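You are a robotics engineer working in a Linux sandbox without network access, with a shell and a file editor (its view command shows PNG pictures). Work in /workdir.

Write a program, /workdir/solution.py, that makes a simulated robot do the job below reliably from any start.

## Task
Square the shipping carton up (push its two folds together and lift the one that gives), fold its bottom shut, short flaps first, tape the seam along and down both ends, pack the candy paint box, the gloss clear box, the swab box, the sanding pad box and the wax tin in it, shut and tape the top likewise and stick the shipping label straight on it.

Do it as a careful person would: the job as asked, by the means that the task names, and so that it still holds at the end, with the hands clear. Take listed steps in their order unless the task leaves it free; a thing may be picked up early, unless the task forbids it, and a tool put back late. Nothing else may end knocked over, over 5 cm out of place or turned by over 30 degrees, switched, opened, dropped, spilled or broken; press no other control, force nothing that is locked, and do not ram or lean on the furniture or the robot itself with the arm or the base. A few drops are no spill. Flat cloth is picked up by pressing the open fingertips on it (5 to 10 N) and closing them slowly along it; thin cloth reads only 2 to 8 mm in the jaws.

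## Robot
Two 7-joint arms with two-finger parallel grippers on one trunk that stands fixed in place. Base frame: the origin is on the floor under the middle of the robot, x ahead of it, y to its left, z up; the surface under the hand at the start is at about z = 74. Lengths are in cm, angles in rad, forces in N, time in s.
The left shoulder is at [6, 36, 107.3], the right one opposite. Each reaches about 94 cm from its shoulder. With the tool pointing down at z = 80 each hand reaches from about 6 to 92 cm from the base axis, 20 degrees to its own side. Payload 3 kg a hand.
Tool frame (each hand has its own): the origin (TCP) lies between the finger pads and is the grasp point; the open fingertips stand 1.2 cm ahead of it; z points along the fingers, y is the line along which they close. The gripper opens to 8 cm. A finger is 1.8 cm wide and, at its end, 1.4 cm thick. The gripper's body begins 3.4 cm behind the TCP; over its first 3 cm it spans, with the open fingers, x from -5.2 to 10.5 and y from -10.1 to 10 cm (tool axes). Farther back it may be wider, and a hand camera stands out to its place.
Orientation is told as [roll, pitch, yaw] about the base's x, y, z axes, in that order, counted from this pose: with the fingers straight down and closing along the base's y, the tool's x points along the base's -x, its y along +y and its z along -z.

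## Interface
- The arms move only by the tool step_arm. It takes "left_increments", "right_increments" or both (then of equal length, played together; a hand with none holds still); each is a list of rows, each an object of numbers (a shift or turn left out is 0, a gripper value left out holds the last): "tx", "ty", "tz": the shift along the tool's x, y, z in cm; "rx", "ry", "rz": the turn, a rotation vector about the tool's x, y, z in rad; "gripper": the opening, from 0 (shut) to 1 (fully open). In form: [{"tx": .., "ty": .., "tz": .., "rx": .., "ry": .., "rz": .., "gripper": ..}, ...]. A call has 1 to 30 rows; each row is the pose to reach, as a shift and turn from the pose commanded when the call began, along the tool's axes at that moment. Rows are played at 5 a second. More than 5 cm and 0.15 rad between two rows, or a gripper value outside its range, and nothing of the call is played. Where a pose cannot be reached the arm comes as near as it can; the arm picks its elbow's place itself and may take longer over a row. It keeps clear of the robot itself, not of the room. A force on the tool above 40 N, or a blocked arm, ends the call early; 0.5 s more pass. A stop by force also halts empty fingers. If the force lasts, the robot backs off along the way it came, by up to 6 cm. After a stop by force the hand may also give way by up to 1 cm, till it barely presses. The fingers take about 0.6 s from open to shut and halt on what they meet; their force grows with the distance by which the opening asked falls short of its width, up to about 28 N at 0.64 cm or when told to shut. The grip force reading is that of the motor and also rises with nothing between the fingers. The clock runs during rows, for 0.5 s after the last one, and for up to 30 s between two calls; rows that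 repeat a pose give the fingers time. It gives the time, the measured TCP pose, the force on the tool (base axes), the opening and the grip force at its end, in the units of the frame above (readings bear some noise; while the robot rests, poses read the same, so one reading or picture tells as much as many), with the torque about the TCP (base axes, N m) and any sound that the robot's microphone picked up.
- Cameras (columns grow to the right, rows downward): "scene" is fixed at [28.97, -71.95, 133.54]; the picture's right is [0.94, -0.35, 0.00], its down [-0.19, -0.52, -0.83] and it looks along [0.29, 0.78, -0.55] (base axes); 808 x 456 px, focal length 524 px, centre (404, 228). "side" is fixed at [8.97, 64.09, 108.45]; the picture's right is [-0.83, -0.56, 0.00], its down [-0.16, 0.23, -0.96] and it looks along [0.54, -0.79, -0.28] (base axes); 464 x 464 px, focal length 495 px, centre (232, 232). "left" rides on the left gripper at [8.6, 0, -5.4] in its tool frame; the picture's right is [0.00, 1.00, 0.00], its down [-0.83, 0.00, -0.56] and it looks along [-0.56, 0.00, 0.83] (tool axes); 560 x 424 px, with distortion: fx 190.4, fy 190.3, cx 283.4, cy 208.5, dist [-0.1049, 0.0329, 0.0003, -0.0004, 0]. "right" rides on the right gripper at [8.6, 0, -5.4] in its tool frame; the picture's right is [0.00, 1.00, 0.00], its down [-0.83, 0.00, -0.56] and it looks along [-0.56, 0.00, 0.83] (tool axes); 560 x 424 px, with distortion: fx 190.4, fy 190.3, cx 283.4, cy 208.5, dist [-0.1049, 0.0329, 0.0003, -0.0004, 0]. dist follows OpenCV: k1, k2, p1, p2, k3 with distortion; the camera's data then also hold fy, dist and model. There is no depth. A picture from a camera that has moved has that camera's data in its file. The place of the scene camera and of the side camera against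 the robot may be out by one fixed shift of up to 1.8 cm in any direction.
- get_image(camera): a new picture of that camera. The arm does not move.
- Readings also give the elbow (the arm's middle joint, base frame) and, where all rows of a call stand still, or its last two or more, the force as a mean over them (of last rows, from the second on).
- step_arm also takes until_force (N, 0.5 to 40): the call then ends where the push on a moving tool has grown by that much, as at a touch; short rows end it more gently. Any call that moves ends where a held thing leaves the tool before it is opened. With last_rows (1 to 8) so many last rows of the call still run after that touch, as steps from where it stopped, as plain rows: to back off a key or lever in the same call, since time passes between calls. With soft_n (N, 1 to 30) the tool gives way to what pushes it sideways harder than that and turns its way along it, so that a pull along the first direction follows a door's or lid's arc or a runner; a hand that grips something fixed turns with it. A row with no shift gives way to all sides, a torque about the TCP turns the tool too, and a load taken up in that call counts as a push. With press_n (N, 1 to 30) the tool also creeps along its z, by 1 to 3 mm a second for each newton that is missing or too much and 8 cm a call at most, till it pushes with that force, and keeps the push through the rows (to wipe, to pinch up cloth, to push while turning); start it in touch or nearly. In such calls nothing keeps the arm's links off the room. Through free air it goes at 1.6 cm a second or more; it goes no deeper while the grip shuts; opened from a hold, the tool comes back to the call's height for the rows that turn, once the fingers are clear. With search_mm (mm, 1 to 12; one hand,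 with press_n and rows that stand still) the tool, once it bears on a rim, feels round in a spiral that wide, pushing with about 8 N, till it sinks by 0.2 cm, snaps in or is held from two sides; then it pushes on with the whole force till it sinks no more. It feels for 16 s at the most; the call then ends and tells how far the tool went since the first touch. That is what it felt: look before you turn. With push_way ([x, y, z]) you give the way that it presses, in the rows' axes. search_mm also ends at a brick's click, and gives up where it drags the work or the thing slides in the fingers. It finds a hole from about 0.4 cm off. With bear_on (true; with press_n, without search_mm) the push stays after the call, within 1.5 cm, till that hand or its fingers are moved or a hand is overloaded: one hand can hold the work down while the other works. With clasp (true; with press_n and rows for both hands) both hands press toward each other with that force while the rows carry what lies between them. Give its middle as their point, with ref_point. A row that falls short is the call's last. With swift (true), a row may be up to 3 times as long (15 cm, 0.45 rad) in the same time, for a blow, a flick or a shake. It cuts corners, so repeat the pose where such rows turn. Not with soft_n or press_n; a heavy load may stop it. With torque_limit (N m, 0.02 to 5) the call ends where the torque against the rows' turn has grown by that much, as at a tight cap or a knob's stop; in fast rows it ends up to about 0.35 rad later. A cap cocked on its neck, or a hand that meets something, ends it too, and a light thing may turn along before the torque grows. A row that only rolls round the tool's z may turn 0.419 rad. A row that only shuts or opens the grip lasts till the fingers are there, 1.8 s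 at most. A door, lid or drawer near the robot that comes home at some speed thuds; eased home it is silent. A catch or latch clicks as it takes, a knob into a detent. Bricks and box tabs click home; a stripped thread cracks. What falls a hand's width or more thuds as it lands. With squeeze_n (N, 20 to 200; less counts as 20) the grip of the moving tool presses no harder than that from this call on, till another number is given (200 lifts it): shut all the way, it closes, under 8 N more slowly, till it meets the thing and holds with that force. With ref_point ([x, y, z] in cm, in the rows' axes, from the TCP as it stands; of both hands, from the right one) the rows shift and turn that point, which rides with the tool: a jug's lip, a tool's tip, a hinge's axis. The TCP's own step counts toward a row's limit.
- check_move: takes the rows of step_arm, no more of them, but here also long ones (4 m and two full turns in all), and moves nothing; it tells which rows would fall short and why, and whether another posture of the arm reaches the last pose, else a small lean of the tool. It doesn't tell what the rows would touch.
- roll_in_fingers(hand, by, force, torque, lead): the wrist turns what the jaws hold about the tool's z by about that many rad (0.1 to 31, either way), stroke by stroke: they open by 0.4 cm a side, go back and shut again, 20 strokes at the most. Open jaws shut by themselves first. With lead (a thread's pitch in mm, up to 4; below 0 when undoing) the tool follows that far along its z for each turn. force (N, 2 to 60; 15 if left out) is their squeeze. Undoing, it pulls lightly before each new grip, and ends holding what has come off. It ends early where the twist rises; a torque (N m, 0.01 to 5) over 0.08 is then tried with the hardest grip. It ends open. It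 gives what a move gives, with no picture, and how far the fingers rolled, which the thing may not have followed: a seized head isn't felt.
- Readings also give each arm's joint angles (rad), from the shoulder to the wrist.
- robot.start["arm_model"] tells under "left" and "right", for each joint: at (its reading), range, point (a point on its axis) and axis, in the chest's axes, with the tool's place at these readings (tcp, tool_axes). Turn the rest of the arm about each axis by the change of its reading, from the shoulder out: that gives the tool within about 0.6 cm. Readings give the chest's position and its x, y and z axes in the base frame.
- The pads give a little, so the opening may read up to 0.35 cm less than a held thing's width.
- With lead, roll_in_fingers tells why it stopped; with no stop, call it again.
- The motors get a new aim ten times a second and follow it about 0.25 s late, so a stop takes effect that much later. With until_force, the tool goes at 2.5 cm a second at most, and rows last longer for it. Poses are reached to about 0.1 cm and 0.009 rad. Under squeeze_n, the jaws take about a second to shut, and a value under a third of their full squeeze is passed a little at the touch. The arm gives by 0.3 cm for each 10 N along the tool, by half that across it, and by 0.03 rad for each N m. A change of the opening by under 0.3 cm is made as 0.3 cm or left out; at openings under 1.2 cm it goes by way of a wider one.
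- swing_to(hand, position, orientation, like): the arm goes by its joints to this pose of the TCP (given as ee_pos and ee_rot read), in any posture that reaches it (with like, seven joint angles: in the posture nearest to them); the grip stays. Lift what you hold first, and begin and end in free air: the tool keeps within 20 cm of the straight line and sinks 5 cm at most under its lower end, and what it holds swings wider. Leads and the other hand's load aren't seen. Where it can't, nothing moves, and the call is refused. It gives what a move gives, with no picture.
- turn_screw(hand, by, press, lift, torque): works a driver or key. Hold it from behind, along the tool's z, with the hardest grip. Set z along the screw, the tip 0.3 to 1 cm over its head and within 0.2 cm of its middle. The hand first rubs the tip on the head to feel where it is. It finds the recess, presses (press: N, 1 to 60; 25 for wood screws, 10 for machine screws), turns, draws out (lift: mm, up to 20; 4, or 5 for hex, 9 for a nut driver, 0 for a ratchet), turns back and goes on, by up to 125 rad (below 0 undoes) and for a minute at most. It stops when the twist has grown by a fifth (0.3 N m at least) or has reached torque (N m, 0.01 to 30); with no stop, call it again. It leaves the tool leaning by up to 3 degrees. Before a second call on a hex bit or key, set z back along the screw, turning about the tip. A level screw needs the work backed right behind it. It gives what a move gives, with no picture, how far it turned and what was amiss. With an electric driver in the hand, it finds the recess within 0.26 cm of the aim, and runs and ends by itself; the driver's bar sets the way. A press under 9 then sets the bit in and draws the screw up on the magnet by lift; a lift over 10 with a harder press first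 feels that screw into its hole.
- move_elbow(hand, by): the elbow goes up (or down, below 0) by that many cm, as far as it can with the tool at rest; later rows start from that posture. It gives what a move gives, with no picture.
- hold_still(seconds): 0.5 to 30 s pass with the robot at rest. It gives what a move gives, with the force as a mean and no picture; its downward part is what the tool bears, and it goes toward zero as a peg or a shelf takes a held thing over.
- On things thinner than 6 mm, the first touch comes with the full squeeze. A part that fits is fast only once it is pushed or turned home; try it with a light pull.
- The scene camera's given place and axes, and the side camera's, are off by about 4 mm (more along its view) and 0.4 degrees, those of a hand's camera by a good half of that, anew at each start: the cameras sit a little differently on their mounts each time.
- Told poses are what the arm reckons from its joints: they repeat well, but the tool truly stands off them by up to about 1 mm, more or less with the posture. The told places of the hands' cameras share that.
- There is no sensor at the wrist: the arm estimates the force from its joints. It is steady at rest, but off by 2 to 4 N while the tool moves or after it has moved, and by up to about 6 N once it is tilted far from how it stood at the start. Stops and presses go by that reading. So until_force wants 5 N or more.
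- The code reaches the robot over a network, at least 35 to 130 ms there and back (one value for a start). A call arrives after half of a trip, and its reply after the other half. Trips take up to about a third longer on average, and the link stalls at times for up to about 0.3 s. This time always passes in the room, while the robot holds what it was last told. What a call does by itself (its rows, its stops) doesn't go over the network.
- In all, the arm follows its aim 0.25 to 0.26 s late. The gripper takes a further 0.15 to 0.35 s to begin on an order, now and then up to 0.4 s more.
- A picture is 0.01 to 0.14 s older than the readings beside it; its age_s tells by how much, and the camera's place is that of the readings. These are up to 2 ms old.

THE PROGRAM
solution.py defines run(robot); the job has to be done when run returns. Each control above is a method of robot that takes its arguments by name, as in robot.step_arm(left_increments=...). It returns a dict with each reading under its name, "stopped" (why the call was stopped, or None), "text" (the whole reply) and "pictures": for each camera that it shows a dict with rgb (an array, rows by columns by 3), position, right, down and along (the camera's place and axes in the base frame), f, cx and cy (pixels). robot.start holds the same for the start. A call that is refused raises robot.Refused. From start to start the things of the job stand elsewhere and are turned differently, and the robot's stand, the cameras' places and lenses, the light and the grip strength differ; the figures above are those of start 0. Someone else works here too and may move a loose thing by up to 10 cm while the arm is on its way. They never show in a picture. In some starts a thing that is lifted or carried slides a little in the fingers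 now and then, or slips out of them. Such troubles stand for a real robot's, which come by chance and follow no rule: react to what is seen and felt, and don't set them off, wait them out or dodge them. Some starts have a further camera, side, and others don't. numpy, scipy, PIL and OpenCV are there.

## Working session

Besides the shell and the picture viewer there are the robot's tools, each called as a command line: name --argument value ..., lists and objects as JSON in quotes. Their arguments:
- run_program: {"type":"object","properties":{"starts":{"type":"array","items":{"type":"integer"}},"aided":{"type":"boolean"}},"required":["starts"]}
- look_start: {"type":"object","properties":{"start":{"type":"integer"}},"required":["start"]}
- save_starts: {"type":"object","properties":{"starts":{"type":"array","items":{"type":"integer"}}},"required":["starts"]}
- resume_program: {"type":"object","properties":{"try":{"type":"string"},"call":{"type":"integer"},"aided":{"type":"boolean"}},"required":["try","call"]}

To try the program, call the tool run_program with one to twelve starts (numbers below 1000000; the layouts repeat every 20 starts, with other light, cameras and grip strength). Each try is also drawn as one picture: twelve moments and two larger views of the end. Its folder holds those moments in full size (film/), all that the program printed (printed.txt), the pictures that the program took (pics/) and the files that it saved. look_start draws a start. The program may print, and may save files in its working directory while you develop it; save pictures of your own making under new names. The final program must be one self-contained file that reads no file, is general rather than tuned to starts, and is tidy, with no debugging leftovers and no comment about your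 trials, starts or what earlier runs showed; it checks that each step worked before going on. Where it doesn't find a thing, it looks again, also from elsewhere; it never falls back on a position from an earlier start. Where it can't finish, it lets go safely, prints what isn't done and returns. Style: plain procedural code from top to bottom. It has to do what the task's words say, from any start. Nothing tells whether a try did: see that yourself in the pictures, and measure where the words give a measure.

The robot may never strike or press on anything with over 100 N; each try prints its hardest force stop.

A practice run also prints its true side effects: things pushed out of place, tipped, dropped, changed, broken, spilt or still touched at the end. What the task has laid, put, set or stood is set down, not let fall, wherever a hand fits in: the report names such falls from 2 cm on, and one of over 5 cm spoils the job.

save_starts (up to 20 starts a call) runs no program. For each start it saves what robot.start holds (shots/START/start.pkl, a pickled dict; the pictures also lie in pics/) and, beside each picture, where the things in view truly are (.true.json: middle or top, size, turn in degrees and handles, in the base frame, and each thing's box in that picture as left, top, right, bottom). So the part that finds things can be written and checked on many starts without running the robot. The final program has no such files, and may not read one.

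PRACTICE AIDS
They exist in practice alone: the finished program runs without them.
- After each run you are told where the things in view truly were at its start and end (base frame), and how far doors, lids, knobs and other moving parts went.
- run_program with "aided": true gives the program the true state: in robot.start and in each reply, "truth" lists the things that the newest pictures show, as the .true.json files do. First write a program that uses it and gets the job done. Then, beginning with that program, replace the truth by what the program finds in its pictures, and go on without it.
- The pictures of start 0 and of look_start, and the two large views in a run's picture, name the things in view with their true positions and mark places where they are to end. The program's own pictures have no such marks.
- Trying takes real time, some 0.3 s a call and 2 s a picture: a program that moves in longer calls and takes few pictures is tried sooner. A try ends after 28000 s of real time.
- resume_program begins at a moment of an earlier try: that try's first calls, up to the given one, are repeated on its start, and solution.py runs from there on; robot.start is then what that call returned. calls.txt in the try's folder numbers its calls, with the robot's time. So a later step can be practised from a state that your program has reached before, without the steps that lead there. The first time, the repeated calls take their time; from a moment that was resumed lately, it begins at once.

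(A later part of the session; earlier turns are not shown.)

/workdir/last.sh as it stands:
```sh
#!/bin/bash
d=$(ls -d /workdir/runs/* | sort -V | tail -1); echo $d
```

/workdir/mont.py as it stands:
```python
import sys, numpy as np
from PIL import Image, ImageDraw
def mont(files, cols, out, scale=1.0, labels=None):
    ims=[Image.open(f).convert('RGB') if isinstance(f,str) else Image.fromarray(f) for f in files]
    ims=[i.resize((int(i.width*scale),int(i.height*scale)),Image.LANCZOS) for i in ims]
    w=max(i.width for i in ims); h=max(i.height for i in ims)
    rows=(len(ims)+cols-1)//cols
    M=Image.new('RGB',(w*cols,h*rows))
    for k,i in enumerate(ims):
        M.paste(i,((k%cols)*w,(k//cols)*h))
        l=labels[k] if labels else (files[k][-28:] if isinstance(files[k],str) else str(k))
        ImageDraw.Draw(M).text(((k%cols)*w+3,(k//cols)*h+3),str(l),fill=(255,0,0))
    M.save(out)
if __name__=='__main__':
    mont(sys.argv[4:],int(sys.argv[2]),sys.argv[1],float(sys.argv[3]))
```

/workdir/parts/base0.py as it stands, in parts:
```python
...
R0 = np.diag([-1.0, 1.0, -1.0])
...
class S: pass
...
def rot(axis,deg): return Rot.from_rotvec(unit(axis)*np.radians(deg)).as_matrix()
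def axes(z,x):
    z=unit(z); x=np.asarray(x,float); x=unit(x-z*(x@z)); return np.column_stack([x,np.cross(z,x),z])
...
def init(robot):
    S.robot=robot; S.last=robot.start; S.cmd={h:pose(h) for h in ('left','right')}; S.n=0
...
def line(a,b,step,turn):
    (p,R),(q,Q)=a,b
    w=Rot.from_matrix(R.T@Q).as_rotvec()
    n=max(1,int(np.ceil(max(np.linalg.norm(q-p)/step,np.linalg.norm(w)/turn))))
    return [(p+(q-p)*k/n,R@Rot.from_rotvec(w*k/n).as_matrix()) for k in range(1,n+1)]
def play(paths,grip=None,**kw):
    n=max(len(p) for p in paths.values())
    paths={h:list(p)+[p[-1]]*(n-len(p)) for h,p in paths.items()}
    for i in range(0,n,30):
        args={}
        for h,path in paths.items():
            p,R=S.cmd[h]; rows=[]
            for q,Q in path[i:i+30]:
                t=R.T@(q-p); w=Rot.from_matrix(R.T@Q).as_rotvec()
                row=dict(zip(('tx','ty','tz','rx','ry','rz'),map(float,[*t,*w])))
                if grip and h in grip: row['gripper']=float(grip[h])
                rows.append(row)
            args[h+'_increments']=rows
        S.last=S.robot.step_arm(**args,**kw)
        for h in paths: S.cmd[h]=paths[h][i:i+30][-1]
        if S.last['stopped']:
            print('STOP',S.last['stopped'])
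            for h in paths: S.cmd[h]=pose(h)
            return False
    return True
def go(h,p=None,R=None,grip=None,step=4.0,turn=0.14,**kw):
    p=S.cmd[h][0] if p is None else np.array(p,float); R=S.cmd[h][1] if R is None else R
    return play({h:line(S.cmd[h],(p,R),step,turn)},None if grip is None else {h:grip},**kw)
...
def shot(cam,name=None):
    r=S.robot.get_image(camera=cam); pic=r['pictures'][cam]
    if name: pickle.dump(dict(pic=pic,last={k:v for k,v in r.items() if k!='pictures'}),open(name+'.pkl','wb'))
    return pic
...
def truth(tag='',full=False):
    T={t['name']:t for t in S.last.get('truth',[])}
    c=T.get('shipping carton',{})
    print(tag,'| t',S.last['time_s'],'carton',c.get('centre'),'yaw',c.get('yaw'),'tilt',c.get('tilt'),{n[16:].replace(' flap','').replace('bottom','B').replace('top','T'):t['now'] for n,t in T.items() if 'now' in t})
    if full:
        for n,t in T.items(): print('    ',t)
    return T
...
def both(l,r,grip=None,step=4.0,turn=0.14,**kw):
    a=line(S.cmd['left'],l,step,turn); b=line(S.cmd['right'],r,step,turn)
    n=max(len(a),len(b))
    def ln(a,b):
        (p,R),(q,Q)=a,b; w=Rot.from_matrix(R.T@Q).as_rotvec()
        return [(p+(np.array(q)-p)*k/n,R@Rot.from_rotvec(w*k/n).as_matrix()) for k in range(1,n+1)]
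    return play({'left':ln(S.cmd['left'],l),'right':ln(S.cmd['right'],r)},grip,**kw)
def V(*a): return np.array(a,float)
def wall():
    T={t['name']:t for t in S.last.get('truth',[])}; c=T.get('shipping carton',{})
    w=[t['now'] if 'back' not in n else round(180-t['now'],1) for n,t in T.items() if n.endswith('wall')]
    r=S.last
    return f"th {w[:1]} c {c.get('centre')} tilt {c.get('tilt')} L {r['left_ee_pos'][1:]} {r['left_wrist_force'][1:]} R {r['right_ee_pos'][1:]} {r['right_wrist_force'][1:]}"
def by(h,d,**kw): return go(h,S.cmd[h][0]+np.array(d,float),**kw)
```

run_program --starts '[15]' --aided true

```text
start 15: the program ran to its end; ended at 50 s after 55 calls; force stops 0; side effects: none; picture: runs/004_start15/film.png
truly, at the start (base frame, cm): shipping carton middle [48.1, -6.5, 74.2], turned -90.0 degrees; candy paint box middle [40.6, 25.0, 76.7], turned 0.0 degrees; shipping carton inside top [43.6, -6.5, 82.8], turned -90.0 degrees; gloss clear box middle [56.6, 25.0, 76.7], turned 0.0 degrees; swab box middle [39.1, 15.0, 75.9], turned 0.0 degrees; sanding pad box middle [50.4, 15.0, 76.3], turned 0.0 degrees; wax tin middle [60.8, 15.0, 76.1], turned -90.0 degrees; shipping label middle [69.0, -28.0, 81.5], turned -90.0 degrees; shipping carton back top flap middle [57.5, -23.5, 75.2], turned to 0.0 degrees (shut 90.0, open 0.0); shipping carton right top flap middle [57.1, -27.0, 74.5], turned to -0.0 degrees (shut 90.0, open 0.0); shipping carton back wall middle [48.1, -23.5, 75.2], turned to 178.0 degrees (shut 90.0, open 0.0); shipping carton right wall middle [48.1, -27.0, 74.5], turned to 2.0 degrees (shut 90.0, open 0.0); label feeder middle [71.6, -28.0, 77.7], turned -90.0 degrees; shipping carton back bottom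 flap middle [38.7, -23.5, 75.2], turned to 0.0 degrees (shut 90.0, open 0.0); red tape gun middle [50.6, -46.0, 76.9], turned 5.0 degrees; shipping carton right bottom flap middle [39.1, -27.0, 74.5], turned to -0.0 degrees (shut 90.0, open 0.0)
truly, at the end (base frame, cm): shipping carton middle [48.1, -6.5, 74.2], turned -90.0 degrees; candy paint box middle [40.6, 25.0, 76.7], turned 0.0 degrees; shipping carton inside top [43.6, -6.5, 82.8], turned -90.0 degrees; gloss clear box middle [56.6, 25.0, 76.7], turned 0.0 degrees; swab box middle [39.1, 15.0, 75.9], turned 0.0 degrees; sanding pad box middle [50.4, 15.0, 76.3], turned 0.0 degrees; wax tin middle [60.8, 15.0, 76.1], turned -90.0 degrees; shipping label middle [69.0, -28.0, 81.5], turned -90.0 degrees; shipping carton right wall middle [48.1, -27.0, 74.5], turned to 2.0 degrees (shut 90.0, open 0.0); shipping carton left wall middle [48.1, -3.0, 74.9], turned to 2.0 degrees (shut 90.0, open 0.0); red tape gun middle [50.6, -46.0, 76.9], turned 5.0 degrees; goods board middle [49.6, 19.5, 74.4], turned -90.0 degrees; shipping carton right bottom flap middle [39.1, -27.0, 74.5], turned to 0.0 degrees (shut 90.0, open 0.0); shipping carton left bottom flap middle [39.1, -3.0, 74.9], turned to 0.0 degrees (shut 90.0, open 0.0); shipping carton left top flap middle [57.1, -3.0, 74.9], turned to 0.0 degrees (shut 90.0, open 0.0); shipping carton back wall middle [48.1, -23.5, 75.2], turned to 178.0 degrees (shut 90.0, open 0.0)
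truly, parts that move: shipping carton back top flap turns from 90 (shut) to 0 (open) degrees: 0 at the start, 0 to 0 on the way, 0 at the end; shipping carton right top flap turns from 90 (shut) to 0 (open) degrees: -0 at the start, -0 to -0 on the way, -0 at the end; shipping carton back wall turns from 90 (shut) to 0 (open) degrees: 178 at the start, 173.1 to 178 on the way, 178 at the end; shipping carton right wall turns from 90 (shut) to 0 (open) degrees: 2 at the start, 2 to 6.9 on the way, 2 at the end; shipping carton back bottom flap turns from 90 (shut) to 0 (open) degrees: 0 at the start, 0 to 0 on the way, 0 at the end; shipping carton right bottom flap turns from 90 (shut) to 0 (open) degrees: -0 at the start, -0 to -0 on the way, 0 at the end; shipping carton left wall turns from 90 (shut) to 0 (open) degrees: 2 at the start, 2 to 6.9 on the way, 2 at the end; shipping carton left bottom flap turns from 90 (shut) to 0 (open) degrees: 0 at the start, 0 to 0 on the way, 0 at the end
23.9, 0.5]
rel th [2.0] c [48.1, -6.5, 74.2] tilt 0 L [7.31, 75.39] [-1.7, 1.3] R [-37.22, 75.37] [-2.2, 0.0]
left
sq th [2.0] c [48.1, -6.4, 74.2] tilt 0 L [6.46, 75.38] [13.6, 3.5] R [-36.32, 75.37] [-14.2, -0.6]
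sq th [2.0] c [48.1, -6.4, 74.2] tilt 0 L [6.46, 75.38] [27.1, 6.2] R [-36.29, 75.4] [-27.3, 0.0]
0 th [2.0] c [48.1, -6.4, 74.2] tilt 0 L [6.49, 75.4] [25.8, -0.6] R [-36.26, 75.39] [-26.8, 0.1]
1 th [2.6] c [48.1, -6.4, 74.3] tilt 1 L [6.52, 75.7] [23.9, -2.1] R [-36.24, 75.38] [-26.3, -0.1]
2 th [3.5] c [48.1, -6.4, 74.5] tilt 2 L [6.51, 76.06] [24.9, -2.2] R [-36.25, 75.38] [-26.2, -0.3]
3 th [4.2] c [48.1, -6.4, 74.6] tilt 2 L [6.52, 76.36] [24.9, -1.6] R [-36.25, 75.38] [-26.2, -0.4]
4 th [4.9] c [48.1, -6.4, 74.8] tilt 3 L [6.5, 76.64] [24.3, -1.9] R [-36.24, 75.38] [-26.2, -0.4]
rel th [2.0] c [48.1, -6.5, 74.2] tilt 0 L [7.3, 75.42] [-1.0, 0.8] R [-37.22, 75.35] [0.2, 0.6]
hi right
sq th [2.0] c [48.1, -6.5, 74.2] tilt 0 L [6.44, 75.34] [11.7, 3.0] R [-36.34, 76.1] [-14.7, 0.6]
sq th [2.0] c [48.1, -6.5, 74.2] tilt 0 L [6.44, 75.35] [27.0, 7.0] R [-36.31, 76.11] [-28.0, 0.7]
0 th [2.9] c [48.1, -6.5, 74.2] tilt 0 L [6.44, 75.35] [26.9, 6.9] R [-36.31, 76.38] [-29.0, -0.1]
1 th [4.0] c [48.1, -6.5, 74.2] tilt 0 L [6.44, 75.35] [26.7, 6.5] R [-36.26, 76.68] [-28.1, -0.1]
2 th [4.9] c [48.1, -6.5, 74.2] tilt 0 L [6.44, 75.34] [26.8, 6.7] R [-36.25, 76.96] [-27.7, -0.2]
3 th [6.1] c [48.1, -6.5, 74.2] tilt 0 L [6.44, 75.34] [26.7, 6.5] R [-36.22, 77.33] [-26.9, 1.4]
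4 th [6.9] c [48.1, -6.5, 74.2] tilt 0 L [6.44, 75.34] [26.5, 6.3] R [-36.2, 77.57] [-24.9, 0.9]
rel th [2.0] c [48.1, -6.5, 74.2] tilt 0 L [7.26, 75.41] [-2.0, -0.9] R [-37.27, 75.39] [-1.3, 1.7]
hi left
sq th [2.0] c [48.1, -6.5, 74.2] tilt 0 L [6.43, 75.32] [13.1, 2.7] R [-36.33, 76.06] [-14.9, 0.3]
sq th [2.0] c [48.1, -6.5, 74.2] tilt 0 L [6.44, 75.32] [26.3, 6.3] R [-36.32, 76.11] [-29.8, 1.1]
0 th [2.1] c [48.1, -6.4, 74.2] tilt 0 L [6.51, 75.34] [25.5, -1.3] R [-36.22, 76.1] [-27.6, 1.2]
1 th [2.5] c [48.1, -6.4, 74.3] tilt 0 L [6.52, 75.54] [26.0, -2.0] R [-36.23, 76.1] [-27.7, 0.9]
2 th [3.4] c [48.1, -6.3, 74.5] tilt 1 L [6.55, 75.93] [23.9, -1.8] R [-36.2, 76.09] [-26.6, 0.7]
3 th [4.2] c [48.1, -6.4, 74.6] tilt 2 L [6.51, 76.28] [24.6, -1.0] R [-36.22, 76.09] [-27.5, 0.6]
4 th [4.8] c [48.1, -6.4, 74.8] tilt 3 L [6.49, 76.54] [25.6, -1.1] R [-36.23, 76.09] [-27.8, 0.6]
rel th [2.0] c [48.1, -6.5, 74.2] tilt 0 L [7.32, 75.35] [-2.0, 0.9] R [-37.2, 75.35] [-1.1, 1.7]
```

```bash
cd /workdir; d=$(./last.sh); head -20 $d/printed.txt
```

```text
right
sq th [2.0] c [48.1, -6.4, 74.2] tilt 0 L [6.45, 75.43] [13.1, 2.9] R [-36.3, 75.36] [-14.9, 0.3]
sq th [2.0] c [48.1, -6.4, 74.2] tilt 0 L [6.49, 75.44] [26.8, 5.7] R [-36.27, 75.39] [-28.9, 0.0]
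0 th [3.0] c [48.1, -6.4, 74.2] tilt 0 L [6.49, 75.44] [27.0, 5.7] R [-36.27, 75.68] [-28.3, 0.2]
1 th [3.9] c [48.1, -6.4, 74.2] tilt 0 L [6.49, 75.44] [26.8, 5.6] R [-36.27, 75.93] [-28.9, 1.4]
2 th [5.2] c [48.1, -6.4, 74.2] tilt 0 L [6.49, 75.44] [26.5, 5.3] R [-36.23, 76.34] [-28.3, 0.7]
3 th [5.9] c [48.1, -6.4, 74.2] tilt 0 L [6.49, 75.44] [26.1, 4.9] R [-36.22, 76.58] [-26.8, 0.8]
4 th [6.8] c [48.1, -6.4, 74.2] tilt 0 L [6.48, 75.44] [26.3, 5.1] R [-36.18, 76.86] [-23.9, 0.5]
rel th [2.0] c [48.1, -6.5, 74.2] tilt 0 L [7.31, 75.39] [-1.7, 1.3] R [-37.22, 75.37] [-2.2, 0.0]
left
sq th [2.0] c [48.1, -6.4, 74.2] tilt 0 L [6.46, 75.38] [13.6, 3.5] R [-36.32, 75.37] [-14.2, -0.6]
sq th [2.0] c [48.1, -6.4, 74.2] tilt 0 L [6.46, 75.38] [27.1, 6.2] R [-36.29, 75.4] [-27.3, 0.0]
0 th [2.0] c [48.1, -6.4, 74.2] tilt 0 L [6.49, 75.4] [25.8, -0.6] R [-36.26, 75.39] [-26.8, 0.1]
1 th [2.6] c [48.1, -6.4, 74.3] tilt 1 L [6.52, 75.7] [23.9, -2.1] R [-36.24, 75.38] [-26.3, -0.1]
2 th [3.5] c [48.1, -6.4, 74.5] tilt 2 L [6.51, 76.06] [24.9, -2.2] R [-36.25, 75.38] [-26.2, -0.3]
3 th [4.2] c [48.1, -6.4, 74.6] tilt 2 L [6.52, 76.36] [24.9, -1.6] R [-36.25, 75.38] [-26.2, -0.4]
4 th [4.9] c [48.1, -6.4, 74.8] tilt 3 L [6.5, 76.64] [24.3, -1.9] R [-36.24, 75.38] [-26.2, -0.4]
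rel th [2.0] c [48.1, -6.5, 74.2] tilt 0 L [7.3, 75.42] [-1.0, 0.8] R [-37.22, 75.35] [0.2, 0.6]
hi right
sq th [2.0] c [48.1, -6.5, 74.2] tilt 0 L [6.44, 75.34] [11.7, 3.0] R [-36.34, 76.1] [-14.7, 0.6]
```

```bash
cd /workdir; cat >> parts/base0.py <<'E'
import builtins
def print(*a):
    with open('log.txt','a') as f: builtins.print(*a,file=f)
E
cat > parts/t1.py <<'E'
def run(robot):
    init(robot)
    RL=axes(-Z,Y); RR=axes(-Z,Y)
    both((V(48,7.5,90),RL),(V(47,-37.5,90),RR),{'left':.5,'right':.4})
    both((V(48,7.3,75.4),RL),(V(47,-37.2,75.4),RR),step=1.5)
    shot('side')
    both((V(48,6.0,75.4),RL),(V(47,-35.95,75.4),RR),step=.3); print(wall())
    def poses(a):
        t=np.radians(a)
        f=np.interp(a,[2,8,20,40,90],[27,27,14,8,8])*.015
        yl=5.55-np.interp(a,[10,45,90],[0,3.5,12])
        tilt=np.interp(a,[30,80],[0,48]); zl=np.interp(a,[35,80],[75.4,80.5])
        R=rot(X,-tilt)@RL
        tip=V(48,yl,74.35)+.35*V(0,np.sin(t),np.cos(t))+max(0,zl-75.4)*V(0,-1/np.tan(t),1)
        pl=tip-R@V(-.9,0,np.interp(a,[30,45],[.7,1.2]))-Y*f
        pr=V(47,yl-24-17*np.cos(t)-.35*np.sin(t)-.9+f,74.8+17*np.sin(t))
        return (pl,R),(pr,RR)
    a0=2
    for a in [8,15,25,35,45,55,65,75,85,92]:
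        P=[poses(b) for b in np.linspace(a0,a,6)[1:]]; a0=a
        play({'left':[p[0] for p in P],'right':[p[1] for p in P]}); print(a,wall())
        if a in (45,75,92): shot('side')
    for k in range(8):
        by('right',[0,-1.5,0],step=.5); print(wall())
    S.last=robot.hold_still(seconds=3); print(wall()); shot('side')
E
cat parts/base0.py parts/t1.py > solution.py; cat > show.sh <<'E'
#!/bin/bash
cd /workdir; d=$(./last.sh); cat $d/log.txt
python3 mont.py tmp/m1.png ${2:-4} ${3:-0.7} $(ls $d/pics/*${1:-side}.png | grep -v /000_)
E
chmod +x show.sh
```

```text
(no output)
```

run_program --starts '[15]' --aided true

```text
start 15: the program ran to its end; ended at 36 s after 27 calls; force stops 0; side effects: pk carton left is still touched; picture: runs/005_start15/film.png
truly, at the start (base frame, cm): shipping carton middle [48.1, -6.5, 74.2], turned -90.0 degrees; candy paint box middle [40.6, 25.0, 76.7], turned 0.0 degrees; shipping carton inside top [43.6, -6.5, 82.8], turned -90.0 degrees; gloss clear box middle [56.6, 25.0, 76.7], turned 0.0 degrees; swab box middle [39.1, 15.0, 75.9], turned 0.0 degrees; sanding pad box middle [50.4, 15.0, 76.3], turned 0.0 degrees; wax tin middle [60.8, 15.0, 76.1], turned -90.0 degrees; shipping label middle [69.0, -28.0, 81.5], turned -90.0 degrees; shipping carton back top flap middle [57.5, -23.5, 75.2], turned to 0.0 degrees (shut 90.0, open 0.0); shipping carton right top flap middle [57.1, -27.0, 74.5], turned to -0.0 degrees (shut 90.0, open 0.0); shipping carton back wall middle [48.1, -23.5, 75.2], turned to 178.0 degrees (shut 90.0, open 0.0); shipping carton right wall middle [48.1, -27.0, 74.5], turned to 2.0 degrees (shut 90.0, open 0.0); label feeder middle [71.6, -28.0, 77.7], turned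 -90.0 degrees; shipping carton back bottom flap middle [38.7, -23.5, 75.2], turned to 0.0 degrees (shut 90.0, open 0.0); red tape gun middle [50.6, -46.0, 76.9], turned 5.0 degrees; shipping carton right bottom flap middle [39.1, -27.0, 74.5], turned to -0.0 degrees (shut 90.0, open 0.0)
truly, at the end (base frame, cm): shipping carton middle [47.9, -17.9, 76.6], turned -89.0 degrees; candy paint box middle [40.6, 25.0, 76.7], turned 0.0 degrees; shipping carton inside top [43.3, -19.7, 85.1], turned -89.0 degrees; gloss clear box middle [56.6, 25.0, 76.7], turned 0.0 degrees; swab box middle [39.1, 15.0, 75.9], turned 0.0 degrees; sanding pad box middle [50.4, 15.0, 76.3], turned 0.0 degrees; wax tin middle [60.8, 15.0, 76.1], turned -90.0 degrees; shipping label middle [69.0, -28.0, 81.5], turned -90.0 degrees; shipping carton left wall middle [47.7, -13.6, 83.5], turned to 40.3 degrees (shut 90.0, open 0.0); shipping carton back wall middle [48.0, -32.9, 85.2], turned to 139.7 degrees (shut 90.0, open 0.0); shipping carton left top flap middle [56.7, -13.5, 83.6], turned to 0.0 degrees (shut 90.0, open 0.0); shipping carton left bottom flap middle [38.8, -13.7, 83.4], turned to 0.0 degrees (shut 90.0, open 0.0); shipping carton right wall middle [48.1, -37.3, 78.3], turned to 40.3 degrees (shut 90.0, open 0.0); shipping carton back bottom flap middle [38.6, -33.0, 85.1], turned to 0.0 degrees (shut 90.0, open 0.0); shipping carton back top flap middle [57.3, -32.8, 85.3], turned to 0.0 degrees (shut 90.0, open 0.0); red tape gun middle [50.6, -46.0, 76.9], turned 5.0 degrees
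truly, parts that move: shipping carton back top flap turns from 90 (shut) to 0 (open) degrees: 0 at the start, 0 to 0 on the way, 0 at the end; shipping carton right top flap turns from 90 (shut) to 0 (open) degrees: -0 at the start, -0 to -0 on the way, -0 at the end; shipping carton back wall turns from 90 (shut) to 0 (open) degrees: 178 at the start, 79.3 to 178 on the way, 139.7 at the end; shipping carton right wall turns from 90 (shut) to 0 (open) degrees: 2 at the start, 2 to 100.7 on the way, 40.3 at the end; shipping carton back bottom flap turns from 90 (shut) to 0 (open) degrees: 0 at the start, 0 to 0 on the way, 0 at the end; shipping carton right bottom flap turns from 90 (shut) to 0 (open) degrees: -0 at the start, -0 to -0 on the way, -0 at the end; shipping carton left wall turns from 90 (shut) to 0 (open) degrees: 2 at the start, 2 to 100.7 on the way, 40.3 at the end; shipping carton left bottom flap turns from 90 (shut) to 0 (open) degrees: 0 at the start, 0 to 0 on the way, 0 at the end
```

```bash
cd /workdir; ./show.sh side 5
```

```text
th [2.0] c [48.1, -6.5, 74.2] tilt 0 L [6.4, 75.4] [10.9, 1.9] R [-36.38, 75.39] [-15.0, -0.3]
8 th [2.0] c [48.1, -6.4, 74.6] tilt 2 L [6.5, 75.41] [11.1, 1.8] R [-36.25, 77.11] [-14.5, -0.5]
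15 th [2.0] c [48.1, -6.6, 75.2] tilt 5 L [6.22, 75.4] [12.2, 1.6] R [-36.35, 79.18] [-12.8, -0.3]
25 th [2.1] c [48.2, -7.2, 76.1] tilt 9 L [5.58, 75.39] [18.1, 1.9] R [-36.63, 82.01] [-15.2, 0.7]
35 th [2.1] c [48.2, -7.5, 76.8] tilt 13 L [5.16, 75.31] [27.5, 4.5] R [-36.55, 84.69] [-25.8, 3.8]
45 th [52.4] c [48.1, -10.8, 74.9] tilt 4 L [2.43, 76.63] [6.5, -1.2] R [-35.17, 86.88] [-6.4, 2.8]
55 th [66.7] c [48.1, -13.3, 75.5] tilt 6 L [0.06, 77.51] [3.3, -0.7] R [-34.75, 88.67] [-4.1, -1.4]
65 th [77.9] c [48.1, -15.0, 76.2] tilt 8 L [-1.68, 78.41] [1.3, -0.2] R [-34.01, 90.23] [-4.4, 0.4]
75 th [87.4] c [48.1, -16.4, 76.9] tilt 10 L [-3.1, 79.2] [1.8, -0.2] R [-33.16, 91.18] [-2.6, 1.3]
85 th [95.9] c [48.1, -17.6, 77.2] tilt 11 L [-4.24, 79.65] [2.9, 0.2] R [-32.12, 91.68] [-3.7, 0.1]
92 th [100.7] c [48.1, -17.9, 77.2] tilt 11 L [-4.58, 79.58] [1.4, 0.2] R [-31.0, 91.74] [-4.1, -0.2]
th [95.3] c [48.1, -17.9, 77.2] tilt 11 L [-4.56, 79.56] [1.2, 0.2] R [-32.51, 91.74] [-1.7, 0.3]
th [89.7] c [48.1, -17.9, 77.3] tilt 10 L [-4.56, 79.56] [1.1, 0.3] R [-34.01, 91.7] [-1.9, 0.3]
th [83.5] c [48.1, -17.9, 77.5] tilt 9 L [-4.56, 79.56] [1.0, 0.4] R [-35.57, 91.78] [-1.3, -0.5]
th [78.4] c [48.1, -17.9, 77.4] tilt 9 L [-4.56, 79.56] [1.3, 0.3] R [-37.03, 91.79] [-2.0, -0.6]
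th [40.3] c [47.9, -17.9, 76.6] tilt 12 L [-4.57, 79.58] [0.6, 0.9] R [-38.49, 91.75] [-0.8, -0.1]
th [40.3] c [47.9, -17.9, 76.6] tilt 12 L [-4.57, 79.58] [0.5, 1.0] R [-40.03, 91.75] [-1.0, -0.4]
th [40.3] c [47.9, -17.9, 76.6] tilt 12 L [-4.57, 79.57] [0.6, 1.0] R [-41.53, 91.75] [-0.3, 0.8]
th [40.3] c [47.9, -17.9, 76.6] tilt 12 L [-4.57, 79.57] [0.6, 0.8] R [-42.99, 91.74] [-1.0, 0.4]
th [40.3] c [47.9, -17.9, 76.6] tilt 12 L [-4.57, 79.57] [0.7, 0.9] R [-42.98, 91.74] [-1.1, 0.5]
```

View /workdir/tmp/m1.png

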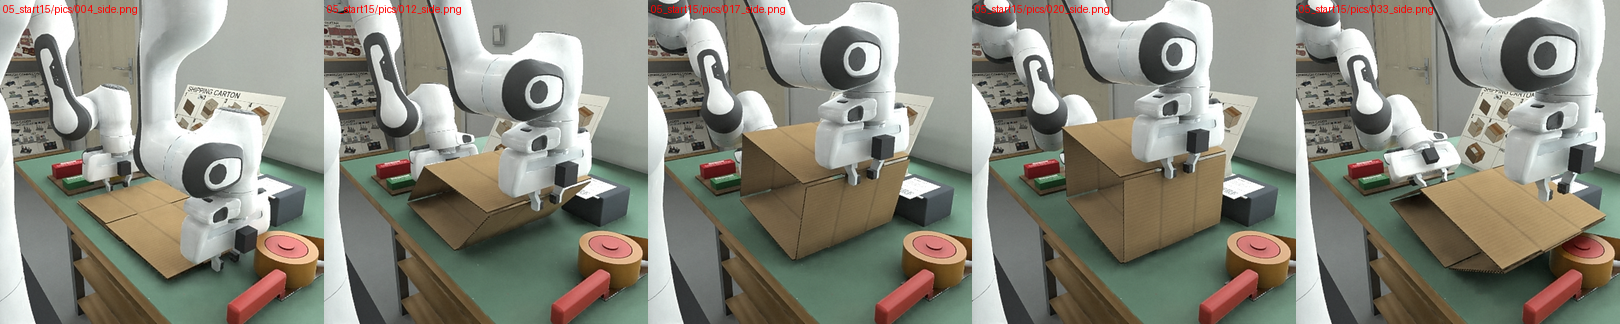

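```bash
cd /workdir; cat > kin.py <<'E'
import numpy as np, pickle
from scipy.spatial.transform import Rotation as Rot
AM=pickle.load(open('/workdir/shots/0/start.pkl','rb'))['arm_model']
CH=np.array([0,0,107.31])
def rm(a,t):
    K=np.array([[0,-a[2],a[1]],[a[2],0,-a[0]],[-a[1],a[0],0]]); return np.eye(3)+np.sin(t)*K+(1-np.cos(t))*K@K
M={h:dict(at=np.array(m['at']),rng=np.array(m['range']),pt=np.array(m['point']),ax=np.array(m['axis'])/np.linalg.norm(m['axis'],axis=1)[:,None],tcp=np.array(m['tcp']),T=Rot.from_matrix(np.array(m['tool_axes']).T).as_matrix()) for h,m in AM.items()}
def fk(h,q):
    m=M[h]; R=np.eye(3); t=CH.copy(); P=[];A=[]
    for i in range(7):
        P.append(R@m['pt'][i]+t); A.append(R@m['ax'][i])
        r=rm(m['ax'][i],q[i]-m['at'][i]); t=t+R@(m['pt'][i]-r@m['pt'][i]); R=R@r
    return R@m['tcp']+t,R@m['T'],np.array(P),np.array(A)
def ik(h,p,R,q,it=60,null=0.03):
    m=M[h]; q=np.array(q,float); lo,hi=m['rng'].T; mid=(lo+hi)/2
    for k in range(it):
        a,B,P,A=fk(h,q); e=np.r_[(p-a)/30,Rot.from_matrix(R@B.T).as_rotvec()]
        if k>3 and np.linalg.norm(e)<1e-4: break
        J=np.vstack([np.cross(A,a-P).T/30,A.T]); Jp=J.T@np.linalg.inv(J@J.T+1e-3*np.eye(6))
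        d=Jp@e
        if k<3: x=(q-mid)/(hi-mid); d+=(np.eye(7)-Jp@J)@(-null*x**5*8)
        d*=min(1,.3/(np.abs(d).max()+1e-9)); q=np.clip(q+d,lo,hi)
    a,B,P,A=fk(h,q)
    return q,float(np.linalg.norm(p-a)+30*np.linalg.norm(Rot.from_matrix(R@B.T).as_rotvec()))
def margin(h,q):
    lo,hi=M[h]['rng'].T; d=np.minimum(q-lo,hi-q); return round(float(d.min()),2),int(d.argmin())+1
def follow(h,path,q,null=0.03):
    out=[]
    for p,R in path:
        q,e=ik(h,p,R,q,null=null); out.append((q,e))
    return out
def postures(h,p,R,n=40,seed=0):
    rng=np.random.default_rng(seed); lo,hi=M[h]['rng'].T; out=[]
    for k in range(n):
        q=lo+(hi-lo)*rng.random(7); q[0]*=.5;q[1]*=.6; q[2]*=.5
        for _ in range(8): q,e=ik(h,p,R,q,it=25,null=.3)
        if e<.05 and not any(np.abs(q-o).max()<.4 for o in out): out.append(q)
    return out
E
python3 - <<'E'
from kin import *
exec(open('parts/base0.py').read().split('import builtins')[0])
print(fk('left',[0.382, 0.278, 0.129, 2.107, -1.487, 0.379, 1.834])[0], fk('right',[-0.019, 0.637, -0.312, 1.953, 0.337, 0.599, 1.016])[0])
q=np.zeros(7); q[3]=3.03; P=fk('left',q)[2]; print('min wrist dist',np.linalg.norm(P[4]-P[0]))
np.set_printoptions(precision=2,suppress=True,linewidth=150)
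for h,y,z in (('left',0,-Y),('right',-27,Y)):
  for nm,x in (('+x',X),('-x',-X),('+z',Z)):
    R=axes(z,x); p=V(48,y,86)
    path=line((V(50,y,100),R0),(p,R),3,.1)
    q0,e=ik(h,V(50,y,100),R0,M[h]['at'],200)
    o=follow(h,path,q0); q,e=o[-1]; P=fk(h,q)[2]
    print(h,nm,q,round(e,2),margin(h,q),'elbow',P[3],'wrist',P[4])
E
```

```text
[61.94702546  3.97058902 97.02355277] [ 64.03730012 -55.94354302  80.09080506]
min wrist dist 21.482670752144124
left +x [0.18 0.59 0.19 2.28 1.87 1.38 1.8 ] 0.0 (0.27, 7) elbow [ 29.7   30.19 129.02] wrist [45.98 20.7  94.57]
left -x [-0.14  0.66  0.5   2.27  1.77  1.22 -1.37] 0.0 (0.77, 4) elbow [ 31.4   35.48 127.83] wrist [46.28 20.7  94.63]
left +z [-0.11  0.65  0.47  2.27  1.78  1.24  0.2 ] 0.0 (0.77, 4) elbow [ 31.24  34.92 128.01] wrist [46.25 20.7  94.63]
right +x [ 0.12  0.61 -0.4   2.31  1.41  1.84  1.78] 0.0 (0.3, 7) elbow [ 30.58 -36.28 128.81] wrist [ 46.17 -47.7   94.61]
right -x [-0.06  0.58 -0.22  2.32  1.36  1.75 -1.35] 0.0 (0.72, 4) elbow [ 29.85 -39.31 129.37] wrist [ 46.04 -47.7   94.58]
right +z [-0.19  0.57 -0.1   2.32  1.32  1.69  0.24] 0.0 (0.72, 4) elbow [ 29.34 -41.2  129.56] wrist [ 45.95 -47.7   94.56]
```

```bash
cd /workdir; cat > parts/sq.py <<'E'
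def hand2d(face, n, w, ang, flip):
    """face: point on wall (s,h); n outward normal; w along wall; ang: pointing direction (deg) in (s,h)"""
    d=V(np.cos(np.radians(ang)),np.sin(np.radians(ang))); side=V(-d[1],d[0])
    k=np.sign(side@-n) or 1.0            # edge nearest the wall
    edge=face+w*np.sign(k*side@w)*0.9 if abs(side@w)>1e-6 else face
    tcp=edge-k*side*0.9-d*1.2
    return tcp,d,side*flip
def hold(th,a,b,al,ar,squeeze=0.0):
    t=np.radians(th); w=V(np.cos(t),np.sin(t)); n=V(-w[1],w[0])
    L=hand2d(a*w+(.35-squeeze)*n,n,w,al,-1); Rr=hand2d(V(24,0)+(17-b)*w-(.35-squeeze)*n,-n,w,ar,-1)
    return L,Rr
def world(H,O,Q):
    """Q columns: s, h, tube axis"""
    return [(O+Q[:,:2]@p,axes(Q[:,:2]@d,Q[:,:2]@x)) for p,d,x in H]
def pair(P,**kw): return play({'left':[p[0] for p in P],'right':[p[1] for p in P]},**kw)
def square(x0,yl0):
    RL=axes(-Z,Y); RR=axes(-Z,Y)
    both((V(x0,yl0+2,90),RL),(V(x0,yl0-43,90),RR),{'left':.55,'right':.55})
    both((V(x0,yl0+1.8,75.4),RL),(V(x0,yl0-42.7,75.4),RR),step=1.5)
    shot('side')
    both((V(x0,yl0+.6,75.4),RL),(V(x0,yl0-41.6,75.4),RR),step=.3)
    for i in range(12):
        F=(S.last['left_wrist_force'][1]-S.last['right_wrist_force'][1])/2
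        if F>27: break
        d=min(.4,(29-F)*.025)
        both((S.cmd['left'][0]-Y*d,RL),(S.cmd['right'][0]+Y*d,RR))
    print(F,wall(),S.cmd['left'][0],S.cmd['right'][0])
    f0=(42.8-(S.cmd['left'][0][1]-S.cmd['right'][0][1]))/2
    def poses(a,first=True):
        t=np.radians(a)
        f=np.interp(a,[2,6,20,40],[f0,f0,.3,.1])
        yl=yl0-np.interp(a,[10,50],[0,7.5]) if first else yl0-7.5
        tilt=np.interp(a,[35,100],[0,42]); lean=np.radians(np.interp(a,[52,100],[0,11]))
        Q=np.column_stack([-Y*np.cos(lean)-Z*np.sin(lean),Z*np.cos(lean)-Y*np.sin(lean),X])
        O=V(x0,yl,74.35+24*np.sin(lean))
        R=rot(X,-tilt)@RL
        tip=O+Q@V(-.35*np.sin(t)*(1-tilt/42),-.15,0)
        pl=tip-R@V(-.9,0,1.2)-Y*f
        pr=O+Q@V(24+17*np.cos(t)+.35*np.sin(t),17*np.sin(t)-.35*np.cos(t),0)+V(0,-.9+f,.8)
        return (pl,R),(pr,RR)
    for a0,a1,n in [(2,10,8),(10,50,14),(50,100,14)]:
        pair([poses(b) for b in np.linspace(a0,a1,n+1)[1:]]); print(a1,wall())
    pair([poses(b,False) for b in np.linspace(100,50,15)[1:]]); print('back',wall())
    O=V(x0,yl0-7.5,74.35); Q=np.column_stack([-Y,Z,X])
    L,_=world(hold(50,5.5,0,-80,0),O,Q)
    by('left',[0,1,0],step=1); by('left',[0,0,5],step=2); print('free',wall())
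    go('left',L[0]+V(0,1,1),L[1],step=2); go('left',L[0],L[1],step=.5); print('regrip',wall())
    P=[]
    for k in np.linspace(0,1,16)[1:]:
        th=50+40*k; t=np.radians(th)
        L,_=world(hold(th,5.5+k,0,-80+42*k,0,.05),O,Q)
        pr=O+Q@V(24+17*np.cos(t)+.35*np.sin(t),17*np.sin(t)-.35*np.cos(t),0)+V(0,-.8,.8-1.0*k)
        P.append((L,(pr,RR)))
    pair(P); print('90',wall()); shot('side')
    pair([world(hold(90,6.5,.5+3*k,-38,-90-55*k,.05),O,Q) for k in np.linspace(0,1,13)[1:]]); print('slid',wall()); shot('side')
    return O,Q
def stand(O,Q,goal):
    a,b=6.5,3.5
    def slope(th):
        t=np.radians(th); e=17-a-b; return np.degrees(np.arctan2(e*np.sin(t),24+e*np.cos(t)))
    def mid(th):
        t=np.radians(th); return V(12,0,0)+(a+17-b)/2*V(np.cos(t),np.sin(t),0)
    g=slope(90); M0=O+Q@mid(90); M1=V(goal[0],goal[1],95)
    P=[]
    for k in np.linspace(0,1,16)[1:]:
        Qk=rot(X,g*k)@Q; M=M0+(M1-M0)*k
        P.append(world(hold(90,a,b,-38+(g+38)*k,-145+(-180+g+145)*k,.05),M-Qk@mid(90),Qk))
    pair(P); print('up',wall()); shot('side')
    def at(th,turn,M):
        g=slope(th); Qk=rot(Y,turn)@rot(X,g)@Q
        return world(hold(th,a,b,g,-180+g,.05),M-Qk@mid(th),Qk)
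    pair([at(90,90*k,M1) for k in np.linspace(0,1,16)[1:]]); print('turned',wall())
    M2=V(goal[0],goal[1],74+13.65+.7)
    pair([at(90,90,M1+(M2-M1)*k) for k in np.linspace(0,1,7)[1:]]); print('low',wall()); shot('side'); truth()
    return at,M2
E
cat > parts/t1.py <<'E'
def run(robot):
    init(robot)
    O,Q=square(48.1,5.5)
    at,M=stand(O,Q,(47,-14))
    th0=90
    for top in (115,130,145):
        pair([at(th,90,M) for th in np.linspace(th0,top,9)[1:]]); print(top,wall())
        pair([at(top,90,M-Z*.7)]*2)
        for th in np.arange(top-10,top-75,-10):
            pair([at(th+5,90,M-Z*.7),at(th,90,M-Z*.7)]); print('  ',th,wall())
        th0=th; M=M-Z*.7 if top==115 else M
        shot('side')
        M=V(47,-14,74+13.65+.7)
E
cat parts/base0.py parts/sq.py parts/t1.py > solution.py
```

```text
(no output)
```

run_program --starts '[15]' --aided true

```text
start 15: the program crashed; ended at 16 s after 11 calls; force stops 2, the hardest at 40 N; side effects: pk carton right is still touched; pk carton left is still touched; picture: runs/006_start15/film.png
truly, at the start (base frame, cm): shipping carton middle [48.1, -6.5, 74.2], turned -90.0 degrees; candy paint box middle [40.6, 25.0, 76.7], turned 0.0 degrees; shipping carton inside top [43.6, -6.5, 82.8], turned -90.0 degrees; gloss clear box middle [56.6, 25.0, 76.7], turned 0.0 degrees; swab box middle [39.1, 15.0, 75.9], turned 0.0 degrees; sanding pad box middle [50.4, 15.0, 76.3], turned 0.0 degrees; wax tin middle [60.8, 15.0, 76.1], turned -90.0 degrees; shipping label middle [69.0, -28.0, 81.5], turned -90.0 degrees; shipping carton back top flap middle [57.5, -23.5, 75.2], turned to 0.0 degrees (shut 90.0, open 0.0); shipping carton right top flap middle [57.1, -27.0, 74.5], turned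 to -0.0 degrees (shut 90.0, open 0.0); shipping carton back wall middle [48.1, -23.5, 75.2], turned to 178.0 degrees (shut 90.0, open 0.0); shipping carton right wall middle [48.1, -27.0, 74.5], turned to 2.0 degrees (shut 90.0, open 0.0); label feeder middle [71.6, -28.0, 77.7], turned -90.0 degrees; shipping carton back bottom flap middle [38.7, -23.5, 75.2], turned to 0.0 degrees (shut 90.0, open 0.0); red tape gun middle [50.6, -46.0, 76.9], turned 5.0 degrees; shipping carton right bottom flap middle [39.1, -27.0, 74.5], turned to -0.0 degrees (shut 90.0, open 0.0)
truly, at the end (base frame, cm): shipping carton middle [48.1, -13.6, 74.2], turned -90.0 degrees; candy paint box middle [40.6, 25.0, 76.7], turned 0.0 degrees; shipping carton inside top [43.6, -13.5, 82.9], turned -90.0 degrees; gloss clear box middle [56.6, 25.0, 76.7], turned 0.0 degrees; swab box middle [39.1, 15.0, 75.9], turned 0.0 degrees; sanding pad box middle [50.4, 15.0, 76.3], turned 0.0 degrees; wax tin middle [60.8, 15.0, 76.1], turned -90.0 degrees; shipping label middle [69.0, -28.0, 81.5], turned -90.0 degrees; shipping carton left wall middle [48.1, -7.1, 80.9], turned to 48.1 degrees (shut 90.0, open 0.0); shipping carton right wall middle [48.1, -31.4, 80.7], turned to 48.1 degrees (shut 90.0, open 0.0); shipping carton left top flap middle [57.1, -7.1, 80.9], turned to 0.0 degrees (shut 90.0, open 0.0); shipping carton left bottom flap middle [39.1, -7.1, 80.9], turned to 0.0 degrees (shut 90.0, open 0.0); shipping carton right bottom flap middle [39.1, -31.4, 80.7], turned to -0.0 degrees (shut 90.0, open 0.0); shipping carton back wall middle [48.1, -24.9, 87.3], turned to 131.9 degrees (shut 90.0, open 0.0); shipping carton right top flap middle [57.1, -31.4, 80.7], turned to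 -0.0 degrees (shut 90.0, open 0.0); red tape gun middle [50.6, -46.0, 76.9], turned 5.0 degrees
truly, parts that move: shipping carton back top flap turns from 90 (shut) to 0 (open) degrees: 0 at the start, 0 to 0 on the way, 0 at the end; shipping carton right top flap turns from 90 (shut) to 0 (open) degrees: -0 at the start, -0 to -0 on the way, -0 at the end; shipping carton back wall turns from 90 (shut) to 0 (open) degrees: 178 at the start, 131.8 to 178 on the way, 131.9 at the end; shipping carton right wall turns from 90 (shut) to 0 (open) degrees: 2 at the start, 2 to 48.2 on the way, 48.1 at the end; shipping carton back bottom flap turns from 90 (shut) to 0 (open) degrees: 0 at the start, 0 to 0 on the way, 0 at the end; shipping carton right bottom flap turns from 90 (shut) to 0 (open) degrees: -0 at the start, -0 to -0 on the way, -0 at the end; shipping carton left wall turns from 90 (shut) to 0 (open) degrees: 2 at the start, 2 to 48.2 on the way, 48.1 at the end; shipping carton left bottom flap turns from 90 (shut) to 0 (open) degrees: 0 at the start, 0 to 0 on the way, 0 at the end
Traceback (most recent call last):
  File "solution.py", line 165, in run
    O,Q=square(48.1,5.5)
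        ~~~~~~^^^^^^^^^^
  File "solution.py", line 130, in square
    pair([poses(b,False) for b in np.linspace(100,50,15)[1:]]); print('back',wall())
    ~~~~^^^^^^^^^^^^^^^^^^^^^^^^^^^^^^^^^^^^^^^^^^^^^^^^^^^^^^
  File "solution.py", line 102, in pair
    def pair(P,**kw): return play({'left':[p[0] for p in P],'right':[p[1] for p in P]},**kw)
                             ~~~~^^^^^^^^^^^^^^^^^^^^^^^^^^^^^^^^^^^^^^^^^^^^^^^^^^^^^^^^^^^
  File "solution.py", line 38, in play
    S.last=S.robot.step_arm(**args,**kw)
           ~~~~~~~~~~~~~~~~^^^^^^^^^^^^^
Refused: row 1 steps farther than a row can; nothing moved
```

```bash
cd /workdir; ./show.sh side 4
```

```text
27.9 th [2.0] c [48.1, -6.5, 74.2] tilt 0 L [6.41, 75.43] [27.0, 5.5] R [-36.36, 75.41] [-28.8, 0.7] [48.1   5.41 75.4 ] [ 48.1  -35.41  75.4 ]
10 th [10.5] c [48.1, -6.5, 74.2] tilt 0 L [6.43, 75.43] [19.7, 3.1] R [-36.13, 77.81] [-20.8, 1.6]
STOP stopped in row 14 (left hand): the force on the tool passed its limit at 40 N (the readings are from after the stop); the commanded pose is now the measured one
50 th [46.1] c [48.1, -13.4, 74.3] tilt 1 L [-0.15, 75.34] [3.1, -0.7] R [-38.18, 87.39] [-3.9, 0.4]
STOP stopped in row 2 (left hand): the force on the tool passed its limit at 40 N (the readings are from after the stop); the commanded pose is now the measured one
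100 th [48.2] c [48.1, -13.6, 74.3] tilt 0 L [-0.29, 75.35] [2.0, 2.6] R [-37.99, 87.7] [-2.6, -0.9]
```

View /workdir/tmp/m1.png

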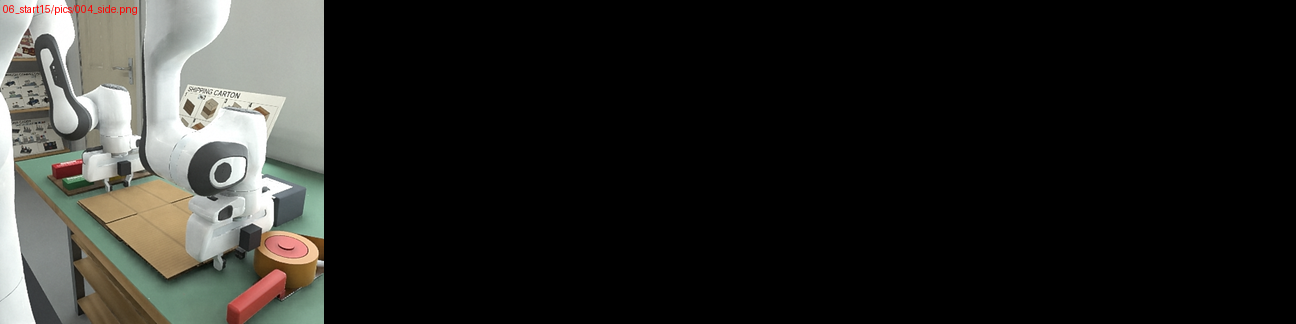

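```bash
cd /workdir; python3 - <<'E'
s=open('parts/sq.py').read()
s=s.replace("tilt=np.interp(a,[35,100],[0,42]); lean=np.radians(np.interp(a,[52,100],[0,11]))",
"tilt=np.interp(a,[38,100],[0,42]); st,ct=np.sin(np.radians(tilt)),np.cos(np.radians(tilt)); lean=np.arcsin(max(2.2*st,11.4*st-4.6*ct+.8)/24)")
open('parts/sq.py','w').write(s)
s=open('parts/base0.py').read()
s=s.replace("    for i in range(0,n,30):\n","""    lead={h:line(S.cmd[h],p[0],4.5,.14) for h,p in paths.items()}; m=max(map(len,lead.values()))
    paths={h:lead[h]+[p[0]]*(m-len(lead[h]))+p[1:] for h,p in paths.items()}; n+=m-1
    for i in range(0,n,30):
""")
open('parts/base0.py','w').write(s)
E
cat parts/base0.py parts/sq.py parts/t1.py > solution.py
```

```text
(no output)
```

run_program --starts '[15]' --aided true

```text
start 15: the program ran to its end; ended at 72 s after 54 calls; force stops 0; side effects: none; picture: runs/007_start15/film.png
truly, at the start (base frame, cm): shipping carton middle [48.1, -6.5, 74.2], turned -90.0 degrees; candy paint box middle [40.6, 25.0, 76.7], turned 0.0 degrees; shipping carton inside top [43.6, -6.5, 82.8], turned -90.0 degrees; gloss clear box middle [56.6, 25.0, 76.7], turned 0.0 degrees; swab box middle [39.1, 15.0, 75.9], turned 0.0 degrees; sanding pad box middle [50.4, 15.0, 76.3], turned 0.0 degrees; wax tin middle [60.8, 15.0, 76.1], turned -90.0 degrees; shipping label middle [69.0, -28.0, 81.5], turned -90.0 degrees; shipping carton back top flap middle [57.5, -23.5, 75.2], turned to 0.0 degrees (shut 90.0, open 0.0); shipping carton right top flap middle [57.1, -27.0, 74.5], turned to -0.0 degrees (shut 90.0, open 0.0); shipping carton back wall middle [48.1, -23.5, 75.2], turned to 178.0 degrees (shut 90.0, open 0.0); shipping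 carton right wall middle [48.1, -27.0, 74.5], turned to 2.0 degrees (shut 90.0, open 0.0); label feeder middle [71.6, -28.0, 77.7], turned -90.0 degrees; shipping carton back bottom flap middle [38.7, -23.5, 75.2], turned to 0.0 degrees (shut 90.0, open 0.0); red tape gun middle [50.6, -46.0, 76.9], turned 5.0 degrees; shipping carton right bottom flap middle [39.1, -27.0, 74.5], turned to -0.0 degrees (shut 90.0, open 0.0)
truly, at the end (base frame, cm): shipping carton middle [48.1, -8.6, 74.2], turned -90.0 degrees; candy paint box middle [40.6, 25.0, 76.7], turned 0.0 degrees; shipping carton inside top [43.6, -8.6, 82.8], turned -90.0 degrees; gloss clear box middle [56.6, 25.0, 76.7], turned 0.0 degrees; swab box middle [39.1, 15.0, 75.9], turned 0.0 degrees; sanding pad box middle [50.3, 18.0, 76.3], turned -1.0 degrees; wax tin middle [60.8, 15.0, 76.1], turned -90.0 degrees; shipping label middle [69.0, -28.0, 81.5], turned -90.0 degrees; shipping carton back wall middle [48.1, -25.5, 77.0], turned to 171.7 degrees (shut 90.0, open 0.0); shipping carton right wall middle [48.1, -29.1, 75.4], turned to 8.3 degrees (shut 90.0, open 0.0); shipping carton left wall middle [48.1, -5.0, 75.8], turned to 8.3 degrees (shut 90.0, open 0.0); shipping carton back bottom flap middle [38.7, -25.5, 77.0], turned to 0.0 degrees (shut 90.0, open 0.0); shipping carton right bottom flap middle [39.1, -29.1, 75.4], turned to -0.0 degrees (shut 90.0, open 0.0); shipping carton back top flap middle [57.5, -25.5, 77.0], turned to 0.0 degrees (shut 90.0, open 0.0); shipping carton left bottom flap middle [39.1, -5.0, 75.8], turned to 0.0 degrees (shut 90.0, open 0.0); shipping carton right top flap middle [57.1, -29.1, 75.4], turned to -0.0 degrees (shut 90.0, open 0.0)
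truly, parts that move: shipping carton back top flap turns from 90 (shut) to 0 (open) degrees: 0 at the start, 0 to 0 on the way, 0 at the end; shipping carton right top flap turns from 90 (shut) to 0 (open) degrees: -0 at the start, -0 to -0 on the way, -0 at the end; shipping carton back wall turns from 90 (shut) to 0 (open) degrees: 178 at the start, 79.4 to 178 on the way, 171.7 at the end; shipping carton right wall turns from 90 (shut) to 0 (open) degrees: 2 at the start, 2 to 100.6 on the way, 8.3 at the end; shipping carton back bottom flap turns from 90 (shut) to 0 (open) degrees: 0 at the start, 0 to 0 on the way, 0 at the end; shipping carton right bottom flap turns from 90 (shut) to 0 (open) degrees: -0 at the start, -0 to -0 on the way, -0 at the end; shipping carton left wall turns from 90 (shut) to 0 (open) degrees: 2 at the start, 2 to 100.6 on the way, 8.3 at the end; shipping carton left bottom flap turns from 90 (shut) to 0 (open) degrees: 0 at the start, 0 to 0 on the way, 0 at the end
```

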